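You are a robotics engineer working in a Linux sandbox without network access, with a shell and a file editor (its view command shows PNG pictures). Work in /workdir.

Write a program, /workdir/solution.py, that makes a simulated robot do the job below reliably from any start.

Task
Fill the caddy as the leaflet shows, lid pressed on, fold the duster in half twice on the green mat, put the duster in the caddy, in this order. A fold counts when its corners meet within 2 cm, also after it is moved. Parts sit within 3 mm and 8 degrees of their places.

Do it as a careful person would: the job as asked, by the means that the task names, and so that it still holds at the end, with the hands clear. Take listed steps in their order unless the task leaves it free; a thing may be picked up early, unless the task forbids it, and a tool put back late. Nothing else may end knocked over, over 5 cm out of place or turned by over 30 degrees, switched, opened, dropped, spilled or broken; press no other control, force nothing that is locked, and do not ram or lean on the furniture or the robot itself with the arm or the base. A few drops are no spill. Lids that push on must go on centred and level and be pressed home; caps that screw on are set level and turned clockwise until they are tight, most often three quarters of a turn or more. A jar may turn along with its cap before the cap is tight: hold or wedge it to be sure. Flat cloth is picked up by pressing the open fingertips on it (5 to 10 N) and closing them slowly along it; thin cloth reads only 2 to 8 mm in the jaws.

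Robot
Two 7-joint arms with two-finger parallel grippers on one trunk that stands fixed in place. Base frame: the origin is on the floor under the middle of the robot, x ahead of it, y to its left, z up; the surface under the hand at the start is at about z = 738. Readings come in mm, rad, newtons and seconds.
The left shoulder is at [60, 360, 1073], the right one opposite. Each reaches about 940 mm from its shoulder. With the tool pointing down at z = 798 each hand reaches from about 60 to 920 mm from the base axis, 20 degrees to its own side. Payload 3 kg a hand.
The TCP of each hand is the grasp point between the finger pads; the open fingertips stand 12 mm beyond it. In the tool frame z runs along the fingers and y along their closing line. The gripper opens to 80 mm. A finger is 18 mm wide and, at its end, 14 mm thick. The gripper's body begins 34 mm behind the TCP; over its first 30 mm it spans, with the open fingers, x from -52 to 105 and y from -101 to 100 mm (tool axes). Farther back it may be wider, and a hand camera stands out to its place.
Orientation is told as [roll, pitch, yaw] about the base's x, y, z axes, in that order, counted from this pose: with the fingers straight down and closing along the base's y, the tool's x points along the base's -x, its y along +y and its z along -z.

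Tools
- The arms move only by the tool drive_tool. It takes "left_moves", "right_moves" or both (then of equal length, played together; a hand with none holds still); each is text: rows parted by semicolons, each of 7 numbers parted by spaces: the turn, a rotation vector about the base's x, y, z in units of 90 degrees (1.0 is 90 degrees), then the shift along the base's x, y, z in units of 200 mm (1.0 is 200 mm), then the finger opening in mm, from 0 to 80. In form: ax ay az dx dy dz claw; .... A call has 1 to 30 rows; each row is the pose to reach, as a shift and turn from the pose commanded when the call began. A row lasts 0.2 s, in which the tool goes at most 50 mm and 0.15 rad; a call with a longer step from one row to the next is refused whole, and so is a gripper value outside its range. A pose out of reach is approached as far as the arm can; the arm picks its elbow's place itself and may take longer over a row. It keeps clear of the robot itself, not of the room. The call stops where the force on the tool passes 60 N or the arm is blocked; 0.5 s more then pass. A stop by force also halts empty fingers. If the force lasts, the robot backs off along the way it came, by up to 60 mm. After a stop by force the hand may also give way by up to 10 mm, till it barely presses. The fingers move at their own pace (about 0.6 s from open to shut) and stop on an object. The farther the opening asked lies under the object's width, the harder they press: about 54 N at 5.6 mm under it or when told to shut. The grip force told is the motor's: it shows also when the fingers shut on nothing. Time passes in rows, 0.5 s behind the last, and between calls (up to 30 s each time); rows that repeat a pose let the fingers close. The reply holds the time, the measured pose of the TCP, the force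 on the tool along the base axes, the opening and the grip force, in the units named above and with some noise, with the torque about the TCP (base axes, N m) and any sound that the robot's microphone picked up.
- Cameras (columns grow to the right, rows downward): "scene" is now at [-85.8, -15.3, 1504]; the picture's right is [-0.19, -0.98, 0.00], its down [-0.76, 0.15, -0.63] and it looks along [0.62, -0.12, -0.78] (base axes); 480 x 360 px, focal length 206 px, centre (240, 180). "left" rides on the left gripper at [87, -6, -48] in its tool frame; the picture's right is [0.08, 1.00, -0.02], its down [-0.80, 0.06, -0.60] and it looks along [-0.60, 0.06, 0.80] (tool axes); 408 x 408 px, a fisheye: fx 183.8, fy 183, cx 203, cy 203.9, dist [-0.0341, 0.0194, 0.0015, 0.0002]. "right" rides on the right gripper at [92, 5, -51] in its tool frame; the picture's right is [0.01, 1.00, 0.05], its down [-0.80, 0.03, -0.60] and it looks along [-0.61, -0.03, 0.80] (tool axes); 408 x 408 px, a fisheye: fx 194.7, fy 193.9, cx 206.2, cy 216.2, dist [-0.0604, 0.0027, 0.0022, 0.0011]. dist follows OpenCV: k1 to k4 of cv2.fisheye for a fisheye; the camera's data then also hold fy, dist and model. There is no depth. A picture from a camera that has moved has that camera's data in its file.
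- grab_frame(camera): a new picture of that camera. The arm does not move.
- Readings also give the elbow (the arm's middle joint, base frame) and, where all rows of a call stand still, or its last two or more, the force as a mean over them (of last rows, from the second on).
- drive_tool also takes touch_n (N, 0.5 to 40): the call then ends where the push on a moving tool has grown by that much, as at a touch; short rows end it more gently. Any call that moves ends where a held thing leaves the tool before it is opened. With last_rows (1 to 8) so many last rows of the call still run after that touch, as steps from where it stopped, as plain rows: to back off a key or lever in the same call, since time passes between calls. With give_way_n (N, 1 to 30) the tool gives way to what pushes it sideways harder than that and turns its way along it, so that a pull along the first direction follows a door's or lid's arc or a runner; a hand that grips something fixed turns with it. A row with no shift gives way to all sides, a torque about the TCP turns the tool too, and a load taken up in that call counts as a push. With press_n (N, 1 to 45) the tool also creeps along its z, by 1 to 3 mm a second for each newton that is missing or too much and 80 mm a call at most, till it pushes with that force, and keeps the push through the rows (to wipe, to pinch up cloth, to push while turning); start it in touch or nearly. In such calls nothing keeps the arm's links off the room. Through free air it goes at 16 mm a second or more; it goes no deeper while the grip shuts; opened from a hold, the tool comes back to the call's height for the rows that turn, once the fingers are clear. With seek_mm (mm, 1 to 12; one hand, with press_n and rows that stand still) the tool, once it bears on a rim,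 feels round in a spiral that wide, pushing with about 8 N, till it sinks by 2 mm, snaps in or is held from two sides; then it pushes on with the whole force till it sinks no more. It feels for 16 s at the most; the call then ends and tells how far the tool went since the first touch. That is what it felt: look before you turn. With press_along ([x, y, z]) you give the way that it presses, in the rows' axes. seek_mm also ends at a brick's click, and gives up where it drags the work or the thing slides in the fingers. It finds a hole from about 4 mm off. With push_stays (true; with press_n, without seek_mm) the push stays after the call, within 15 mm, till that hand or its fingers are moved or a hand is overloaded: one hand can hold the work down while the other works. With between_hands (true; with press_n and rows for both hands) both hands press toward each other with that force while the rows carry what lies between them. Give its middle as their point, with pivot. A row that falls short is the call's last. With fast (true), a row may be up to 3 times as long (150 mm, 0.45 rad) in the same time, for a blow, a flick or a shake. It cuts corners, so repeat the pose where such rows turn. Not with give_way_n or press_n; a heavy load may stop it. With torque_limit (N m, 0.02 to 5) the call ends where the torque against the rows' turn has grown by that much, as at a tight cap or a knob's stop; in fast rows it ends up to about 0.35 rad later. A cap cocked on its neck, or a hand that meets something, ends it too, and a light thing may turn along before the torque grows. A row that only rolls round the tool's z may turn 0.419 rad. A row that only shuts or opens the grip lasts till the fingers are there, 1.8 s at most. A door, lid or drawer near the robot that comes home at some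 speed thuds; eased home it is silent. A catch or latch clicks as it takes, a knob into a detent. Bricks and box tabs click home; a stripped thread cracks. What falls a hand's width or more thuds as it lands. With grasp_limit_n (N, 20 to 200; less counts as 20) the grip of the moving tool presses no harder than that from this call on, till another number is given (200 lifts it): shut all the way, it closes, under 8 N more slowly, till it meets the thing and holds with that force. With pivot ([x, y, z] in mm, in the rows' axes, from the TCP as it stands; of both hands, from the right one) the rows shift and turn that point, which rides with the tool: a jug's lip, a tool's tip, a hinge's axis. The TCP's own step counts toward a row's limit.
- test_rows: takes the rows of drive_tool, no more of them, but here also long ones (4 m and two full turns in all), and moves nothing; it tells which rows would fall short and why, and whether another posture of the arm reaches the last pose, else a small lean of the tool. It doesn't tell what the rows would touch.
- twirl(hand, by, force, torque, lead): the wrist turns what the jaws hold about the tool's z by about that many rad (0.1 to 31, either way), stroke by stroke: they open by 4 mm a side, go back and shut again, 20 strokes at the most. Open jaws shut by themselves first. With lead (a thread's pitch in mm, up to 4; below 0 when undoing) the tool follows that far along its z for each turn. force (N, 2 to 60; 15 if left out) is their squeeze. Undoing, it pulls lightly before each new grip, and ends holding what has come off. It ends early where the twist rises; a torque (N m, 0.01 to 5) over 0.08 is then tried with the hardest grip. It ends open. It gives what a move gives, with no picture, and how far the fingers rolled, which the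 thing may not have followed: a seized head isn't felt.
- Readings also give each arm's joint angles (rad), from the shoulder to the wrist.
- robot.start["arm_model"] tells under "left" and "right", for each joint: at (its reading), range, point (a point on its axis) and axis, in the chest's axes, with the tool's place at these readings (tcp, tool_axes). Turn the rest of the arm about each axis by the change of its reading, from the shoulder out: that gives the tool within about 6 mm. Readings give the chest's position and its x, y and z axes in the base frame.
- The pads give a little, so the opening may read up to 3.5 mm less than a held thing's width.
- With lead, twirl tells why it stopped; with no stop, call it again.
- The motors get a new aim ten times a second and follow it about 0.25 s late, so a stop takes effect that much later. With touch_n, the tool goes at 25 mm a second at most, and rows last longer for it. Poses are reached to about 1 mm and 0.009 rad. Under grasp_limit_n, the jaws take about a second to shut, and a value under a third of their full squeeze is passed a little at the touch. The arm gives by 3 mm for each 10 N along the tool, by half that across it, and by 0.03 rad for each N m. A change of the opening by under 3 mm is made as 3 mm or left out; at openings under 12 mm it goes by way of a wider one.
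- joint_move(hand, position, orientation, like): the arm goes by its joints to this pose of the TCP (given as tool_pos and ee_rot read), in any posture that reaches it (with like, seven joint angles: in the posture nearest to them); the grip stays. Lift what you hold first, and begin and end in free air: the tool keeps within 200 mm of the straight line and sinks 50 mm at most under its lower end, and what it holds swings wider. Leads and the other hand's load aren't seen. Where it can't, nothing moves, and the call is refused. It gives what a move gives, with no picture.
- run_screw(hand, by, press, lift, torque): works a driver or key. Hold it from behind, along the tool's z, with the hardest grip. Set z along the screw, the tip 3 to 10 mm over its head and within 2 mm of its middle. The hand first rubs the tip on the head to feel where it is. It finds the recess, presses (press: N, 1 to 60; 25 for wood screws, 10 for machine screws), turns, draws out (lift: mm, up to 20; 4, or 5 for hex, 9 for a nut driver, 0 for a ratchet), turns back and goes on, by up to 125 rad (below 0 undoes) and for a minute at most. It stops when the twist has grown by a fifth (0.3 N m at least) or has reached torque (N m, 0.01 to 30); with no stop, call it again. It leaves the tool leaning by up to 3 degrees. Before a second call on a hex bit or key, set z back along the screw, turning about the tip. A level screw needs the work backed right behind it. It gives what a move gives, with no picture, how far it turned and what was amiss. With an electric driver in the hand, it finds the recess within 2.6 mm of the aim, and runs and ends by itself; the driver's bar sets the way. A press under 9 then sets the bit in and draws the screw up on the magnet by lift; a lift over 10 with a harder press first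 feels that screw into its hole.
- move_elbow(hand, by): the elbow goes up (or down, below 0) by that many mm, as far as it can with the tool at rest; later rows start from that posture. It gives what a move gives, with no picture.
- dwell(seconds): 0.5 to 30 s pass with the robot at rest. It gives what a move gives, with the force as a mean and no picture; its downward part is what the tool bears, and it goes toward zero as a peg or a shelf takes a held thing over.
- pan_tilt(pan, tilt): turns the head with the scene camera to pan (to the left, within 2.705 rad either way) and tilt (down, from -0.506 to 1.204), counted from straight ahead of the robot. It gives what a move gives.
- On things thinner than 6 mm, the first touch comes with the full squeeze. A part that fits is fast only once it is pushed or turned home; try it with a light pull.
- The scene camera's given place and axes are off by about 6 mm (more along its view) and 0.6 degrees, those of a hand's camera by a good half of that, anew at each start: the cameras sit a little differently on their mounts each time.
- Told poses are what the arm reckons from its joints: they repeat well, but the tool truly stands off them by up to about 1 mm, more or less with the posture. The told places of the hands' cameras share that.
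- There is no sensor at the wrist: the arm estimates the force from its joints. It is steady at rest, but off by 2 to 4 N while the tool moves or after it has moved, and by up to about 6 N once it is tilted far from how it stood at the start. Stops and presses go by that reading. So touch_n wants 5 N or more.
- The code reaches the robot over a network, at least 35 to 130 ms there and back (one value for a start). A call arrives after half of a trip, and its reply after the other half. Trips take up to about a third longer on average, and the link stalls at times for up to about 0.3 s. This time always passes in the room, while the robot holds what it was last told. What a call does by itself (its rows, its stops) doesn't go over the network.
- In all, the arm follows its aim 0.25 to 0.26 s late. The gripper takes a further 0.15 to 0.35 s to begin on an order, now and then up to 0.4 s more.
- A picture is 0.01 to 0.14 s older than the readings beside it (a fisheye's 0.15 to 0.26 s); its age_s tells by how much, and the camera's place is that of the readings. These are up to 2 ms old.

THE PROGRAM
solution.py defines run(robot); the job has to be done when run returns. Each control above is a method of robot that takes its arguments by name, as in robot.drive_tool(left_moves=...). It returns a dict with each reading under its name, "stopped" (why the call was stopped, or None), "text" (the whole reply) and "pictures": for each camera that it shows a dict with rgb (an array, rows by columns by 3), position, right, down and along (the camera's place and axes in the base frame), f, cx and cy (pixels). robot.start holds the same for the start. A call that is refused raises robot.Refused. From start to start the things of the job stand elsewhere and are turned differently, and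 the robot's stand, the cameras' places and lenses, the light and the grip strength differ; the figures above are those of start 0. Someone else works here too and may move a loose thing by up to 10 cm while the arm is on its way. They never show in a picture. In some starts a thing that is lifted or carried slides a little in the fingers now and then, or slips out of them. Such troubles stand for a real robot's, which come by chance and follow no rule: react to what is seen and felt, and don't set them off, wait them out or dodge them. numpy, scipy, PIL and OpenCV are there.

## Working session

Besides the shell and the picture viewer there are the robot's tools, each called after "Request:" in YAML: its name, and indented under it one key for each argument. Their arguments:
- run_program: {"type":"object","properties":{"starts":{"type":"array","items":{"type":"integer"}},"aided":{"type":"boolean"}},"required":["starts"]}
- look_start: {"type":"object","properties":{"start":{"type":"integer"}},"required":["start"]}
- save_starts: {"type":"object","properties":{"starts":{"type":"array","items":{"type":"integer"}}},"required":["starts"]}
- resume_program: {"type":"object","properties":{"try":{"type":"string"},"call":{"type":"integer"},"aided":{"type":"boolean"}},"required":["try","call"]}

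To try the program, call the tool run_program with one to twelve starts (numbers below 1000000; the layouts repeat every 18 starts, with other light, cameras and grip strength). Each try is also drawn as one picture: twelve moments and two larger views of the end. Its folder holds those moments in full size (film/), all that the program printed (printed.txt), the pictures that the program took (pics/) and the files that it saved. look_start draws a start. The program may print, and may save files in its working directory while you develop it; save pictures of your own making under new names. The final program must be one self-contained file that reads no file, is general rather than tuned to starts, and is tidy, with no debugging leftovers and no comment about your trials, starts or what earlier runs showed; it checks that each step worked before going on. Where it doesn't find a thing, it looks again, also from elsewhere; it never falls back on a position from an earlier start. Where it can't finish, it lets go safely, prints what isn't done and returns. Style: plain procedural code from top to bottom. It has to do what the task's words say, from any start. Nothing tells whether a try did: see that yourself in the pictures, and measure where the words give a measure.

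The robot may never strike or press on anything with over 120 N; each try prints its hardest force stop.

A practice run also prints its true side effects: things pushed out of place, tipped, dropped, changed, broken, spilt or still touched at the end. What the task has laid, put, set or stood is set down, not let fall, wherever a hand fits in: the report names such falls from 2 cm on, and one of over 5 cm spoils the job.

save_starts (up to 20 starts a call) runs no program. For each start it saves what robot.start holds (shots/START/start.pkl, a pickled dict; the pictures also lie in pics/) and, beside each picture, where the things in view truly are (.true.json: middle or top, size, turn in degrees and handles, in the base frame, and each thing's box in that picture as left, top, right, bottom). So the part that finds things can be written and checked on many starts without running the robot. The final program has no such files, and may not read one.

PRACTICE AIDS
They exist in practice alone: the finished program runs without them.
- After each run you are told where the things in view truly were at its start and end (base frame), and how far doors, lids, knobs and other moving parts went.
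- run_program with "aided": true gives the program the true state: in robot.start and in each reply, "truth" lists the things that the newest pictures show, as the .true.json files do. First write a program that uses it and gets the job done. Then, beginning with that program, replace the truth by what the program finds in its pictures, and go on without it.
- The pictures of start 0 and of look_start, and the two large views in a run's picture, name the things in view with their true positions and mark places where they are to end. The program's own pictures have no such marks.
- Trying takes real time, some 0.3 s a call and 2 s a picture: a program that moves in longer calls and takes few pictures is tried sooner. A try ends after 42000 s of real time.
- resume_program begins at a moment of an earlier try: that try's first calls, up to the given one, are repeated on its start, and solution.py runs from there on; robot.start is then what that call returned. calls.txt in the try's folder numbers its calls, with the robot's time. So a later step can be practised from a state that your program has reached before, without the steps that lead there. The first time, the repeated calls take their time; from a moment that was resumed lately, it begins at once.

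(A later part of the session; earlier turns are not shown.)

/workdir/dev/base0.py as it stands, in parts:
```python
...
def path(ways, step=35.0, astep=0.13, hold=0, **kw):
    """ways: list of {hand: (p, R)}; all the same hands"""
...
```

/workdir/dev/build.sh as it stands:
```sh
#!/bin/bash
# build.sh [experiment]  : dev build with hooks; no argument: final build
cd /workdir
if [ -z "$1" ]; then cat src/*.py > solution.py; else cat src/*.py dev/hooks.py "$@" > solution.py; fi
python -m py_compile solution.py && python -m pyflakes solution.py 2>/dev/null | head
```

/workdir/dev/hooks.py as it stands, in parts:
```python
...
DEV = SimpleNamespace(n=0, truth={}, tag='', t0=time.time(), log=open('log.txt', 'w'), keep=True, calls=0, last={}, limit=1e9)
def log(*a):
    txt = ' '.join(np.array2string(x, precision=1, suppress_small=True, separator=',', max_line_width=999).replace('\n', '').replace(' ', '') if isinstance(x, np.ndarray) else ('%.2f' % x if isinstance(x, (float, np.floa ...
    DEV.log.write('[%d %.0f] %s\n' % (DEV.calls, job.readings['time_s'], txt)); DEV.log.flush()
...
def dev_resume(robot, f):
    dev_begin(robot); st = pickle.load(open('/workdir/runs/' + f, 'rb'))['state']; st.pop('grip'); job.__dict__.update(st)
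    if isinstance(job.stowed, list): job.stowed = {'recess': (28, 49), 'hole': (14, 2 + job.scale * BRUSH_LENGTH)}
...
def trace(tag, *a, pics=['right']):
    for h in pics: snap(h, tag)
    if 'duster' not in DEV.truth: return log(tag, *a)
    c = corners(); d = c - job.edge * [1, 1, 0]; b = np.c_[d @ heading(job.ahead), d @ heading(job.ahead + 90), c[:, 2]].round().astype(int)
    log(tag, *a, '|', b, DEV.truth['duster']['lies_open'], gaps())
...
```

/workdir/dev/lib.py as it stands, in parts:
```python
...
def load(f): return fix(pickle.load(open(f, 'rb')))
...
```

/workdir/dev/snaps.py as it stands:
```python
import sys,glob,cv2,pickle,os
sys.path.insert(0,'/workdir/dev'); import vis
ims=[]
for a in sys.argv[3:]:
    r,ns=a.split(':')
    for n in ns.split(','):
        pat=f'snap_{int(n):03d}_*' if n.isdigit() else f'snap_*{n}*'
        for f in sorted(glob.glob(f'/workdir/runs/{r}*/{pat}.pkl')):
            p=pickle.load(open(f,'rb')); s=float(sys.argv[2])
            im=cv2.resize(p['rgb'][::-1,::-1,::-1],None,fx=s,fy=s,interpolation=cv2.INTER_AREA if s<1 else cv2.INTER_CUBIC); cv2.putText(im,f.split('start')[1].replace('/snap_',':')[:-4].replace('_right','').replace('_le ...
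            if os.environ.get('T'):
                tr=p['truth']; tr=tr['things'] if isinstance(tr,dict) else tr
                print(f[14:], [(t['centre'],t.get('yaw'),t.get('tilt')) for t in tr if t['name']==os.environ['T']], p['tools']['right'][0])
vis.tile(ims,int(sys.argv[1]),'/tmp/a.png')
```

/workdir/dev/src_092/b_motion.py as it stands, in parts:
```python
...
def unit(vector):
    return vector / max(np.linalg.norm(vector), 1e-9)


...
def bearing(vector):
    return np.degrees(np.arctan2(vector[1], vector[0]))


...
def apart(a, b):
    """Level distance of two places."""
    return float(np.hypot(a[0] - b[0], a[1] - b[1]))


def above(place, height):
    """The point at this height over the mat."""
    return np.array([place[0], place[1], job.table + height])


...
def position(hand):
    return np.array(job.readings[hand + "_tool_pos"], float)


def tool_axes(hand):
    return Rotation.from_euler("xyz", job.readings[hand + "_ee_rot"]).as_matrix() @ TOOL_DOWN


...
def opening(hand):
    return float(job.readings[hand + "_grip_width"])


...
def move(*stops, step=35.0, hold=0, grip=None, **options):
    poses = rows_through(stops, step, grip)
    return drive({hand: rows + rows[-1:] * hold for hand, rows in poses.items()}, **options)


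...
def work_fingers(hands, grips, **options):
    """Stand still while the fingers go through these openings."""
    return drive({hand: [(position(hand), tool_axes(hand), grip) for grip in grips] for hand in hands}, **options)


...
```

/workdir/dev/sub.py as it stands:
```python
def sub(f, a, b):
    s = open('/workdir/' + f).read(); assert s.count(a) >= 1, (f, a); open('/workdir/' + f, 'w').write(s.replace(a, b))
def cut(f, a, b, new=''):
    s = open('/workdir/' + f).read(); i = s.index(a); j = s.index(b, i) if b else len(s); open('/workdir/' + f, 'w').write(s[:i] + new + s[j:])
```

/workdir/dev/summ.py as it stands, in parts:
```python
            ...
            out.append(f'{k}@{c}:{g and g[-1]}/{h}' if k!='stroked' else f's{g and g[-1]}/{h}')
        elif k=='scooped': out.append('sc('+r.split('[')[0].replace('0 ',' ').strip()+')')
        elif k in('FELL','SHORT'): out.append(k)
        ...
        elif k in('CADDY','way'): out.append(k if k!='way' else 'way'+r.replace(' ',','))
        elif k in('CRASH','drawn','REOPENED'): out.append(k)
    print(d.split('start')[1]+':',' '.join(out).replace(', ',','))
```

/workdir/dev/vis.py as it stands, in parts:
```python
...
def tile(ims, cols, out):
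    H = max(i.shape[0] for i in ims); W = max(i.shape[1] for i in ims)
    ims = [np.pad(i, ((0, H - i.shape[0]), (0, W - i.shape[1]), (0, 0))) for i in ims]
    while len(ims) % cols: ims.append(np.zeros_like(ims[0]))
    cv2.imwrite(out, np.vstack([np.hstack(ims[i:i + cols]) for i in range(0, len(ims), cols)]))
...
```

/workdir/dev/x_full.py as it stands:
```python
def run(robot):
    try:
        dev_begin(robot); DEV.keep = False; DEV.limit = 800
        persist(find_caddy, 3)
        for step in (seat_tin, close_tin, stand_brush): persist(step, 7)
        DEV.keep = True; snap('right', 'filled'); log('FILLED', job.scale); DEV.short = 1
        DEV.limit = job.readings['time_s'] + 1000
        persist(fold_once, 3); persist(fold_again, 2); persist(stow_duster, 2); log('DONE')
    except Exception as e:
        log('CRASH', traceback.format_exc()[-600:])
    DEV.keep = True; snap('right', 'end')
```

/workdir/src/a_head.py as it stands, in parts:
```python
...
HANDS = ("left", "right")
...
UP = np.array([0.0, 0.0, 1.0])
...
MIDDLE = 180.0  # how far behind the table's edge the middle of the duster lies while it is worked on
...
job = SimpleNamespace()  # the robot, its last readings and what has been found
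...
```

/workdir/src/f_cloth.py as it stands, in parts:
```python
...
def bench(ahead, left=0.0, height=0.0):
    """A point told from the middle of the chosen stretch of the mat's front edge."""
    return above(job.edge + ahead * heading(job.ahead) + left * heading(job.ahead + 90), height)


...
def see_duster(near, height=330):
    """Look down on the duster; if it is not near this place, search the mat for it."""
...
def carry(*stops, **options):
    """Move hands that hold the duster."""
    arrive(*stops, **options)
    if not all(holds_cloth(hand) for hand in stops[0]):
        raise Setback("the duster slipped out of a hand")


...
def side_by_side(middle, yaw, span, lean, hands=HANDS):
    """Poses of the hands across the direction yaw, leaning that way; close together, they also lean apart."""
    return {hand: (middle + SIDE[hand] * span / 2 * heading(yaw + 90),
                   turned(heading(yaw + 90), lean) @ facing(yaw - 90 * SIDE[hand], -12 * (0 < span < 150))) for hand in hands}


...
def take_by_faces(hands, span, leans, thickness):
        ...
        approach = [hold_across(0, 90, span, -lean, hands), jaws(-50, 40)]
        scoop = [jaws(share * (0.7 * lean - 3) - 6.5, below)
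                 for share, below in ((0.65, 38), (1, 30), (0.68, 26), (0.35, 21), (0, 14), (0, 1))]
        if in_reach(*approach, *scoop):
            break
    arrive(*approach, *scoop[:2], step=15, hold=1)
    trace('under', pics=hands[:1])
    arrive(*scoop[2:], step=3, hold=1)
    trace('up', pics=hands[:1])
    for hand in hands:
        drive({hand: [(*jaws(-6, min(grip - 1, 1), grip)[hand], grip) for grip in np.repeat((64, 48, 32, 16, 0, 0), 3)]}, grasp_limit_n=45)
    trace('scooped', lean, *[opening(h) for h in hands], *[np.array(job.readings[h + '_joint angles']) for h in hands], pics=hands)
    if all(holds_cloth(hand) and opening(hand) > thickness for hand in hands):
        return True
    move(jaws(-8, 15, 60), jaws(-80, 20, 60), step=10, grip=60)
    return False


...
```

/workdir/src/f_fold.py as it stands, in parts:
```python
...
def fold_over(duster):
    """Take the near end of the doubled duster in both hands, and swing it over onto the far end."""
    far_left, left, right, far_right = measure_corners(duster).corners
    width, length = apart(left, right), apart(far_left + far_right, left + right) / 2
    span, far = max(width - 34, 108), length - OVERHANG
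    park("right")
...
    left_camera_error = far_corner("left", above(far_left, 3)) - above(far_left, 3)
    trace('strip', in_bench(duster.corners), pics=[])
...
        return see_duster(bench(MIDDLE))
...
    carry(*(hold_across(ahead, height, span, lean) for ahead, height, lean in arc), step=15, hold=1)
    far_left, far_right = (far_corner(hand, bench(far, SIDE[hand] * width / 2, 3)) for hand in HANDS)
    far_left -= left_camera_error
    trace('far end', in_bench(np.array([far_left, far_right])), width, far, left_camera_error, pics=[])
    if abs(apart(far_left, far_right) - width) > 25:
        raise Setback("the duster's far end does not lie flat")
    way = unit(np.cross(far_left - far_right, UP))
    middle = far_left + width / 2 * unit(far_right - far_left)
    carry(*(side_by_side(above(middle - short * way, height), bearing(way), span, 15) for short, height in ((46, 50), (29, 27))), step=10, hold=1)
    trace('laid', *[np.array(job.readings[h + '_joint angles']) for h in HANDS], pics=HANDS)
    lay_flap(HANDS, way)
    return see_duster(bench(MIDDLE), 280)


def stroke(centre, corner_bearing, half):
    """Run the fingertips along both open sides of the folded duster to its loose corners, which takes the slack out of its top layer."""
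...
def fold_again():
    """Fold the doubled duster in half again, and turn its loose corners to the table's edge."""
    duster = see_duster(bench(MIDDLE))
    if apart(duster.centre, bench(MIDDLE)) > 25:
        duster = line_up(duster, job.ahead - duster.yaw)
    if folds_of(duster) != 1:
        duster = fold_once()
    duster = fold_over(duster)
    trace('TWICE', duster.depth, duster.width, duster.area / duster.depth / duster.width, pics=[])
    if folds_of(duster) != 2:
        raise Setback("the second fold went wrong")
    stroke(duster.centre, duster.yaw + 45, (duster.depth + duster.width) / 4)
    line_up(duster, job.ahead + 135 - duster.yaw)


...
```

View /tmp/a.png

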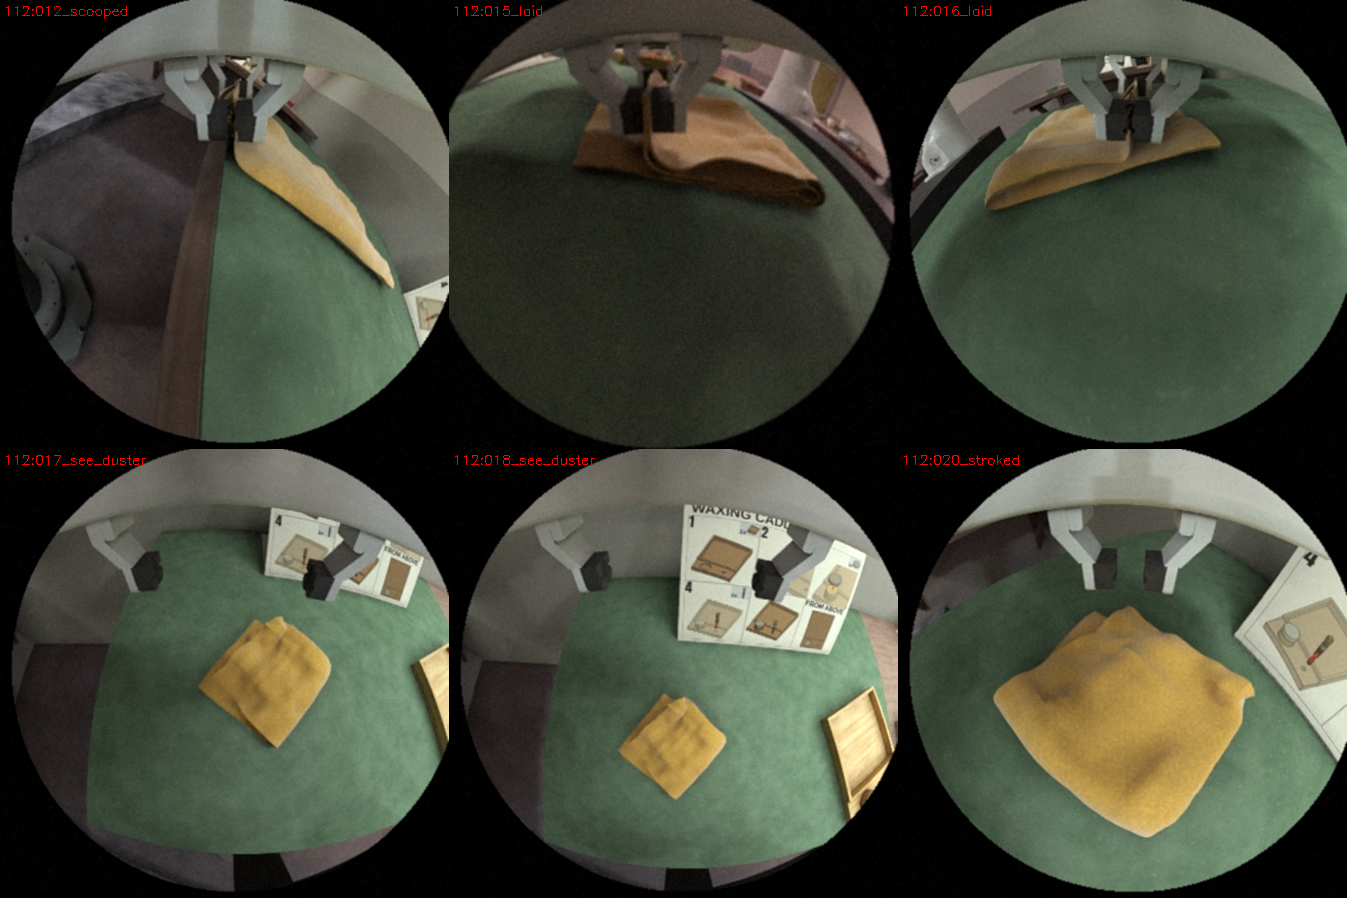

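```bash
cd /workdir && sed -n 455,459p runs/100*/calls.txt; cat > dev/x_rel.py <<'EOF'
import glob
def run(robot):
    s = os.getcwd().split('start')[-1]
    try:
        dev_resume(robot, sorted(glob.glob(f'/workdir/runs/*_start{s}/snap*hang.pkl'))[-1][14:]); DEV.limit = job.readings['time_s'] + 500; DEV.short = 1
        way = np.cross(unit(position('left') - position('right')), UP); P = {h: position(h) for h in HANDS}
        work_fingers(HANDS, [22] * 2); trace('open', opening('left'), opening('right'), pics=['left'])
        for ahead, rise in ((10, 1), (20, 2), (30, 12), (40, 22), (40, 55), (40, 90)):
            move({h: (P[h] + ahead * way + rise * UP, tool_axes(h)) for h in HANDS}, step=12); trace(f'r{ahead}_{rise}', pics=['left'])
    except Exception as e:
        log('CRASH', traceback.format_exc()[-400:])
EOF
dev/build.sh dev/x_rel.py
```

```text
455 763.8 s grab_frame
456 763.9 s grab_frame
457 765.4 s drive_tool
458 768.2 s drive_tool
459 772.5 s drive_tool
```

Request:
resume_program:
  try: "100_start112"
  call: 456
  aided: true

```text
start 112: the program ran to its end; ended at 773 s after 14 calls; force stops 0; side effects: duster is still touched; picture: runs/101_start112/film.png
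truly, at the start (base frame, mm): wax tin middle [678.0, -187.0, 757.0], turned 179.0 degrees; wax brush middle [609.0, 47.0, 746.0], turned 157.0 degrees; tin lid middle [693.0, -3.0, 742.0], turned -31.0 degrees; duster middle [422.0, -33.0, 752.0], its own corners [[473.0, 18.0, 737.0], [527.0, -35.0, 750.0], [360.0, -32.0, 737.0], [348.0, 37.0, 737.0]], 25% lying open; green mat top [592.0, -269.0, 736.0], turned -104.0 degrees; caddy top [427.0, -528.0, 742.0], turned -84.0 degrees; caddy middle [389.0, -532.0, 752.0], turned -84.0 degrees; waxing caddy leaflet middle [817.0, -337.0, 863.0], turned -104.0 degrees; ladder rung middle [375.0, -767.0, 836.0], turned -104.0 degrees; ladder rung middle [320.0, -753.0, 836.0], turned -104.0 degrees; ladder rung middle [264.0, -740.0, 836.0], turned -104.0 degrees
truly, at the end (base frame, mm): wax brush middle [283.0, -602.0, 803.0], turned -123.0 degrees; duster middle [532.0, -44.0, 761.0], its own corners [[585.0, 43.0, 738.0], [583.0, 40.0, 737.0], [572.0, 35.0, 787.0], [593.0, 21.0, 768.0]], 25% lying open; green mat top [592.0, -269.0, 736.0], turned -104.0 degrees; caddy top [427.0, -528.0, 742.0], turned -84.0 degrees; waxing caddy leaflet middle [817.0, -337.0, 863.0], turned -104.0 degrees
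```

```bash
cd /workdir && cut -c1-200 runs/101*/log.txt; python dev/snaps.py 4 0.9 101:1,2,3,4,5,6,7
```

```text
[2 765] open 21.80 22.20 | [[261,59,1],[260,56,0],[244,50,40],[246,46,39]] 0.26 [3,5,44,43,44,43]
[4 766] r10_1 | [[261,59,1],[260,56,0],[251,53,32],[254,49,31]] 0.26 [3,5,33,32,33,32]
[6 767] r20_2 | [[261,61,1],[259,59,0],[256,56,21],[260,54,20]] 0.26 [2,4,21,20,21,21]
[8 768] r30_12 | [[262,62,1],[260,59,0],[258,57,18],[264,56,4]] 0.26 [4,15,18,7,18,6]
[10 770] r40_22 | [[266,60,1],[265,56,0],[263,56,17],[268,54,4]] 0.26 [4,14,17,7,17,6]
[12 771] r40_55 | [[270,58,1],[268,55,0],[264,52,31],[277,46,13]] 0.25 [3,23,31,18,31,18]
[14 772] r40_90 | [[271,57,1],[270,53,0],[261,45,50],[284,36,31]] 0.25 [4,31,51,39,51,38]
```

View /tmp/a.png

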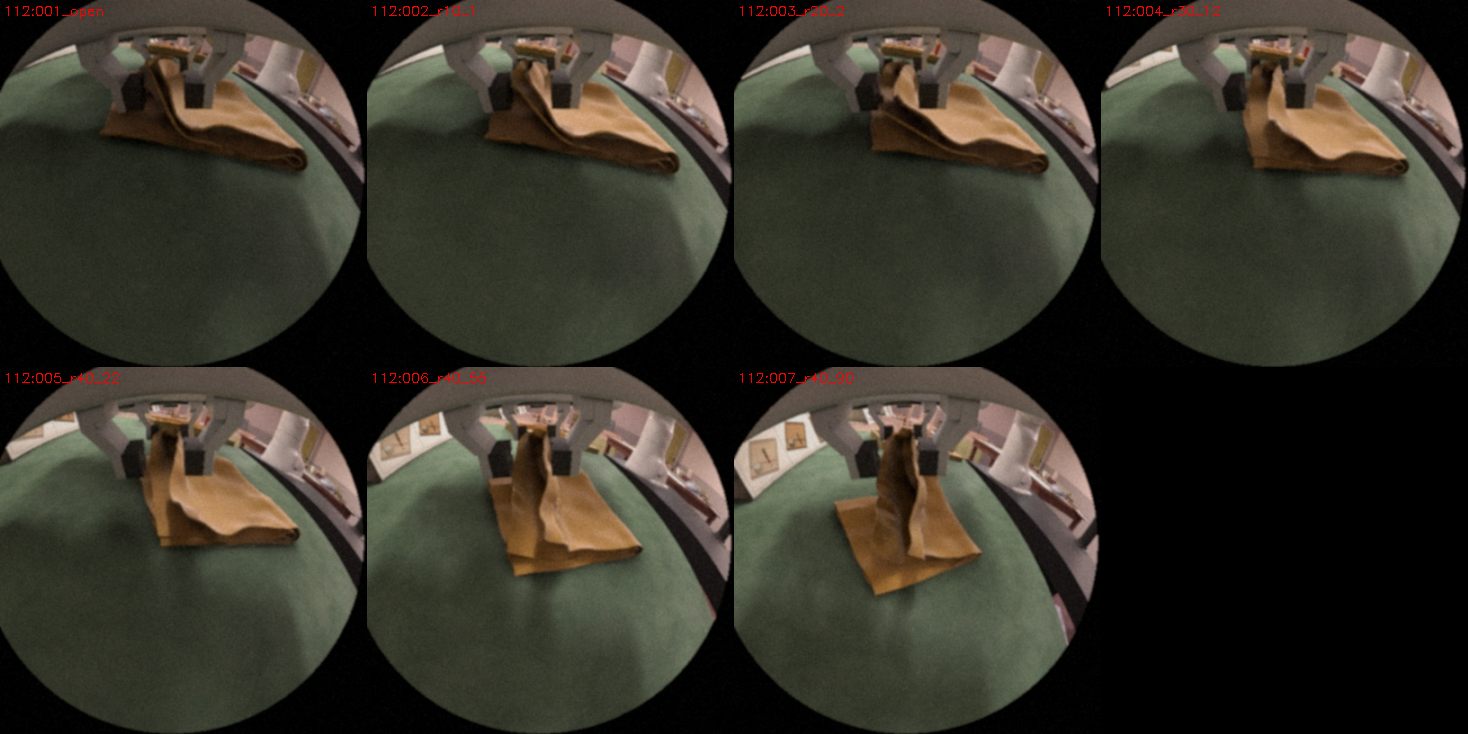

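```bash
cd /workdir && cat > dev/x_rel.py <<'EOF'
import glob
def run(robot):
    s = os.getcwd().split('start')[-1]
    try:
        dev_resume(robot, sorted(glob.glob(f'/workdir/runs/*_start{s}/snap*hang.pkl'))[-1][14:]); DEV.limit = job.readings['time_s'] + 500; DEV.short = 1
        way = np.cross(unit(position('left') - position('right')), UP); P = {h: position(h) for h in HANDS}
        trace('laid')
        work_fingers(HANDS, [22] * 2); trace('open', opening('left'), opening('right'))
        for ahead, rise, grip in ((10, 3, 40), (20, 8, 60), (35, 20, 60), (40, 55, 60)):
            move({h: (P[h] + ahead * way + rise * UP, tool_axes(h)) for h in HANDS}, step=12, grip=grip); trace(f'r{ahead}_{rise}')
    except Exception as e:
        log('CRASH', traceback.format_exc()[-400:])
EOF
dev/build.sh dev/x_rel.py; cat dev/jaws.py
```

```text
exec(open('/workdir/dev/lib.py').read())
def jaw_view(f, half=(55,36), res=0.3):
    p=retake(f); h='left' if '_left_' in f else 'right'; ax=tool_axes(h)
    u,v=np.meshgrid(np.arange(-half[0],half[0],res),np.arange(-half[1]+8,half[1],res))
    im=sample(p,position(h)+12*ax[:,0]+u[...,None]*ax[:,1]+v[...,None]*ax[:,2])
    im=(255*(im/np.percentile(im,99.5)).clip(0,1)**0.7)[...,::-1].astype(np.uint8).copy()
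    cv2.putText(im,f.split('runs/')[1].split('/')[0].replace('_start',':')+' %.1f'%opening(h),(3,15),0,0.5,(0,0,255),1); return im
if __name__=='__main__': vis.tile([jaw_view(f) for f in sys.argv[2:]],int(sys.argv[1]),'/tmp/a.png')
```

Request:
resume_program:
  try: "100_start112"
  call: 456
  aided: true

```text
start 112: the program ran to its end; ended at 771 s after 11 calls; force stops 0; side effects: none; picture: runs/102_start112/film.png
truly, at the start (base frame, mm): wax tin middle [678.0, -187.0, 757.0], turned 179.0 degrees; wax brush middle [609.0, 47.0, 746.0], turned 157.0 degrees; tin lid middle [693.0, -3.0, 742.0], turned -31.0 degrees; duster middle [422.0, -33.0, 752.0], its own corners [[473.0, 18.0, 737.0], [527.0, -35.0, 750.0], [360.0, -32.0, 737.0], [348.0, 37.0, 737.0]], 25% lying open; green mat top [592.0, -269.0, 736.0], turned -104.0 degrees; caddy top [427.0, -528.0, 742.0], turned -84.0 degrees; caddy middle [389.0, -532.0, 752.0], turned -84.0 degrees; waxing caddy leaflet middle [817.0, -337.0, 863.0], turned -104.0 degrees; ladder rung middle [375.0, -767.0, 836.0], turned -104.0 degrees; ladder rung middle [320.0, -753.0, 836.0], turned -104.0 degrees; ladder rung middle [264.0, -740.0, 836.0], turned -104.0 degrees
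truly, at the end (base frame, mm): duster middle [497.0, -11.0, 742.0], its own corners [[577.0, 47.0, 738.0], [574.0, 45.0, 737.0], [573.0, 45.0, 744.0], [576.0, 41.0, 741.0]], 26% lying open; green mat top [592.0, -269.0, 736.0], turned -104.0 degrees; caddy top [427.0, -528.0, 742.0], turned -84.0 degrees; waxing caddy leaflet middle [817.0, -337.0, 863.0], turned -104.0 degrees
```

```bash
cd /workdir && cut -c1-200 runs/102*/log.txt; cat > dev/crop.py <<'EOF'
import sys,glob,cv2,pickle,numpy as np
sys.path.insert(0,'/workdir/dev'); import vis
ims=[]
for a in sys.argv[3:]:
    r,ns=a.split(':')
    for n in ns.split(','):
        for f in sorted(glob.glob(f'/workdir/runs/{r}*/'+(f'snap_{int(n):03d}_*' if n.isdigit() else f'snap_*{n}*'))):
            p=pickle.load(open(f,'rb')); s=float(sys.argv[2]); im=p['rgb'][::-1,::-1,::-1][40:210,70:330].astype(np.float32)
            im=(255*(im/np.percentile(im,99)).clip(0,1)**0.8).astype(np.uint8)
            im=cv2.resize(im,None,fx=s,fy=s,interpolation=cv2.INTER_CUBIC); cv2.putText(im,f.split('start')[1].replace('/snap_',':')[:-4].replace('_right','').replace('_left',''),(3,15),0,0.45,(0,0,255),1); ims.append(im)
vis.tile(ims,int(sys.argv[1]),'/tmp/a.png')
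EOF
python dev/crop.py 3 1.8 102:1,2,3,4,5,6
```

```text
[1 764] laid | [[262,58,1],[260,56,0],[237,55,34],[238,52,34]] 0.26 [3,3,41,41,42,41]
[3 766] open 21.80 22.20 | [[261,59,1],[260,56,0],[244,50,40],[246,46,39]] 0.26 [3,5,44,43,44,43]
[5 767] r10_3 | [[261,59,1],[260,56,0],[256,54,20],[260,51,19]] 0.26 [3,5,20,20,20,20]
[7 768] r20_8 | [[262,59,1],[260,56,0],[259,56,7],[262,53,4]] 0.26 [4,6,7,7,7,6]
[9 770] r35_20 | [[262,59,1],[260,56,0],[259,56,7],[262,53,4]] 0.26 [4,6,7,7,7,6]
[11 771] r40_55 | [[262,59,1],[260,56,0],[259,56,7],[262,53,4]] 0.26 [4,6,7,7,7,6]
```

View /tmp/a.png

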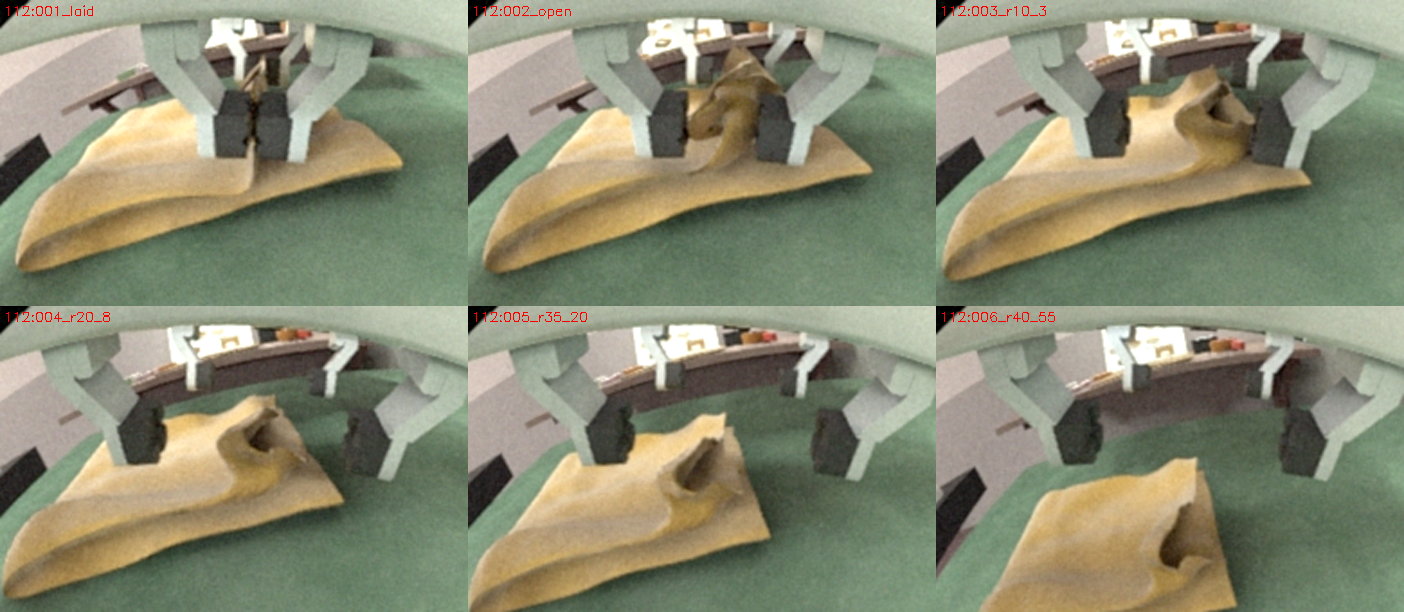

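```bash
cd /workdir && cat > /tmp/e.py <<'EOF'
exec(open('/workdir/dev/sub.py').read())
cut('src/f_fold.py','    carry(*(side_by_side(above(middle - short','    return see_duster(bench(MIDDLE), 280)','''
    def over_end(ahead, height, lean):
        return side_by_side(above(middle + ahead * way, height), bearing(way), span, lean)

    carry(over_end(-46, 50, 15), over_end(-29, 27, 15), step=10, hold=1)
    trace('laid', pics=HANDS)
    work_fingers(HANDS, [24])
    move(over_end(-14, 30, 8), grip=54, hold=1)
    move(over_end(-4, 26, 0), over_end(36, 26, 0), over_end(46, 110, 0), step=12)
''')
EOF
python /tmp/e.py; cat > dev/x_rel.py <<'EOF'
import glob
def run(robot):
    s = os.getcwd().split('start')[-1]
    try:
        dev_resume(robot, sorted(glob.glob(f'/workdir/runs/*_start{s}/snap*hang.pkl'))[-1][14:]); DEV.limit = job.readings['time_s'] + 500; DEV.short = 1
        way = np.cross(unit(position('left') - position('right')), UP); span = apart(position('left'), position('right')); middle = (position('left') + position('right')) / 2 + 29 * way
        def over_end(ahead, height, lean):
            return side_by_side(above(middle + ahead * way, height), bearing(way), span, lean)
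        work_fingers(HANDS, [24])
        move(over_end(-14, 30, 8), grip=54, hold=1); trace('a')
        for s in (over_end(-4, 26, 0), over_end(10, 26, 0), over_end(22, 26, 0), over_end(36, 26, 0), over_end(46, 70, 0)):
            move(s, step=12); trace('b')
    except Exception as e:
        log('CRASH', traceback.format_exc()[-400:])
EOF
dev/build.sh dev/x_rel.py
```

```text
(no output)
```

Request:
resume_program:
  try: "100_start112"
  call: 456
  aided: true

```text
start 112: the program ran to its end; ended at 773 s after 13 calls; force stops 0; side effects: none; picture: runs/103_start112/film.png
truly, at the start (base frame, mm): wax tin middle [678.0, -187.0, 757.0], turned 179.0 degrees; wax brush middle [609.0, 47.0, 746.0], turned 157.0 degrees; tin lid middle [693.0, -3.0, 742.0], turned -31.0 degrees; duster middle [422.0, -33.0, 752.0], its own corners [[473.0, 18.0, 737.0], [527.0, -35.0, 750.0], [360.0, -32.0, 737.0], [348.0, 37.0, 737.0]], 25% lying open; green mat top [592.0, -269.0, 736.0], turned -104.0 degrees; caddy top [427.0, -528.0, 742.0], turned -84.0 degrees; caddy middle [389.0, -532.0, 752.0], turned -84.0 degrees; waxing caddy leaflet middle [817.0, -337.0, 863.0], turned -104.0 degrees; ladder rung middle [375.0, -767.0, 836.0], turned -104.0 degrees; ladder rung middle [320.0, -753.0, 836.0], turned -104.0 degrees; ladder rung middle [264.0, -740.0, 836.0], turned -104.0 degrees
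truly, at the end (base frame, mm): duster middle [510.0, -20.0, 742.0], its own corners [[576.0, 52.0, 738.0], [574.0, 49.0, 737.0], [573.0, 50.0, 744.0], [577.0, 46.0, 741.0]], 26% lying open; green mat top [592.0, -269.0, 736.0], turned -104.0 degrees; caddy top [427.0, -528.0, 742.0], turned -84.0 degrees; waxing caddy leaflet middle [817.0, -337.0, 863.0], turned -104.0 degrees
```

```bash
cd /workdir && cut -c1-200 runs/103*/log.txt; python dev/crop.py 3 1.6 103:1,2,3,4,5,6
```

```text
[3 766] a | [[262,59,1],[259,57,0],[259,56,7],[262,54,4]] 0.26 [3,5,7,6,7,6]
[5 768] b | [[262,60,1],[259,57,0],[259,56,7],[262,54,4]] 0.26 [4,5,7,7,8,6]
[7 769] b | [[262,60,1],[259,57,0],[258,57,7],[262,54,4]] 0.25 [4,6,7,7,7,6]
[9 770] b | [[260,62,1],[259,60,0],[257,61,7],[262,57,4]] 0.26 [3,7,7,7,7,6]
[11 771] b | [[260,63,1],[259,60,0],[257,61,7],[263,58,4]] 0.26 [4,7,7,7,7,6]
[13 773] b | [[260,63,1],[259,60,0],[257,61,7],[262,58,4]] 0.26 [4,6,7,7,7,6]
```

View /tmp/a.png

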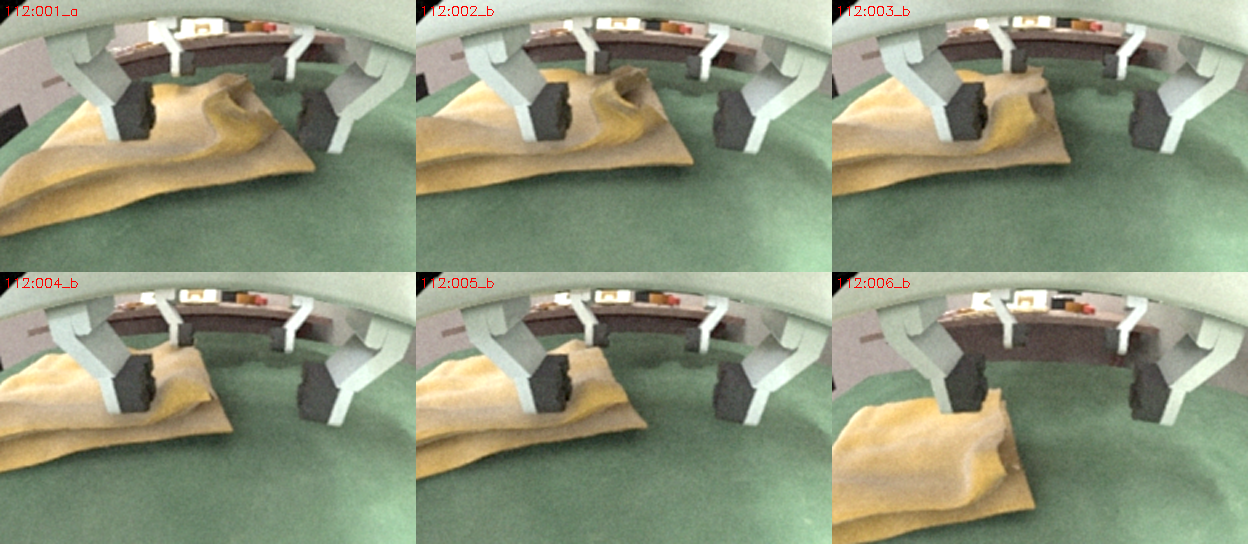

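```bash
cd /workdir && cat > /tmp/e.py <<'EOF'
exec(open('/workdir/dev/sub.py').read())
sub('src/f_fold.py','    stroke(duster.centre, duster.yaw + 45, (duster.depth + duster.width) / 4)\n','')
sub('src/f_cloth.py',"    trace('up', pics=hands[:1])\n",'')
sub('dev/summ.py',"        elif k=='scooped': out.append('sc('+r.split('[')[0].replace('0 ',' ').strip()+')')","        elif k=='scooped': out.append('sc('+r.split('[')[0].replace('0 ',' ').strip()+f')={g and (g[:2] if g[-1]>100 else g[-1])}')\n        elif k=='contrast' and float(r.split()[0])>0.05 and 'c' not in [o[0] for o in out]: out.append('c'+r.split()[0])\n        elif k=='strip': out.append(f'strip{g and g[:2]}')")
sub('dev/summ.py',"'REOPENED'","'DONE'")
EOF
python /tmp/e.py; sed -n '/^def fold_over/,/^def stroke/p' src/f_fold.py; dev/build.sh dev/x_full.py
```

```text
def fold_over(duster):
    """Take the near end of the doubled duster in both hands, and swing it over onto the far end."""
    far_left, left, right, far_right = measure_corners(duster).corners
    width, length = apart(left, right), apart(far_left + far_right, left + right) / 2
    span, far = max(width - 34, 108), length - OVERHANG
    park("right")
    travel("left", *side_by_side(above(far_left, 90) - 82 * heading(job.ahead) - width / 2 * heading(job.ahead + 90), job.ahead, span, 10)["left"], hold=1)
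    left_camera_error = far_corner("left", above(far_left, 3)) - above(far_left, 3)
    trace('strip', in_bench(duster.corners), pics=[])
    jut_out((left + right) / 2, bearing(far_left + far_right - left - right), OVERHANG)
    if not take_by_faces(HANDS, span, (35, 29, 24), 2.2):
        return see_duster(bench(MIDDLE))
    arc = ((35, 70, -20), (far - length / 2, length / 2 - 4, 0), (far - 118, 120, 5), (far - 82, 90, 10))
    carry(*(hold_across(ahead, height, span, lean) for ahead, height, lean in arc), step=15, hold=1)
    far_left, far_right = (far_corner(hand, bench(far, SIDE[hand] * width / 2, 3)) for hand in HANDS)
    far_left -= left_camera_error
    trace('far end', in_bench(np.array([far_left, far_right])), width, far, left_camera_error, pics=[])
    if abs(apart(far_left, far_right) - width) > 25:
        raise Setback("the duster's far end does not lie flat")
    way = unit(np.cross(far_left - far_right, UP))
    middle = far_left + width / 2 * unit(far_right - far_left)

    def over_end(ahead, height, lean):
        return side_by_side(above(middle + ahead * way, height), bearing(way), span, lean)

    carry(over_end(-46, 50, 15), over_end(-29, 27, 15), step=10, hold=1)
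    trace('laid', pics=HANDS)
    work_fingers(HANDS, [24])
    move(over_end(-14, 30, 8), grip=54, hold=1)
    move(over_end(-4, 26, 0), over_end(36, 26, 0), over_end(46, 110, 0), step=12)
    return see_duster(bench(MIDDLE), 280)


def stroke(centre, corner_bearing, half):
```

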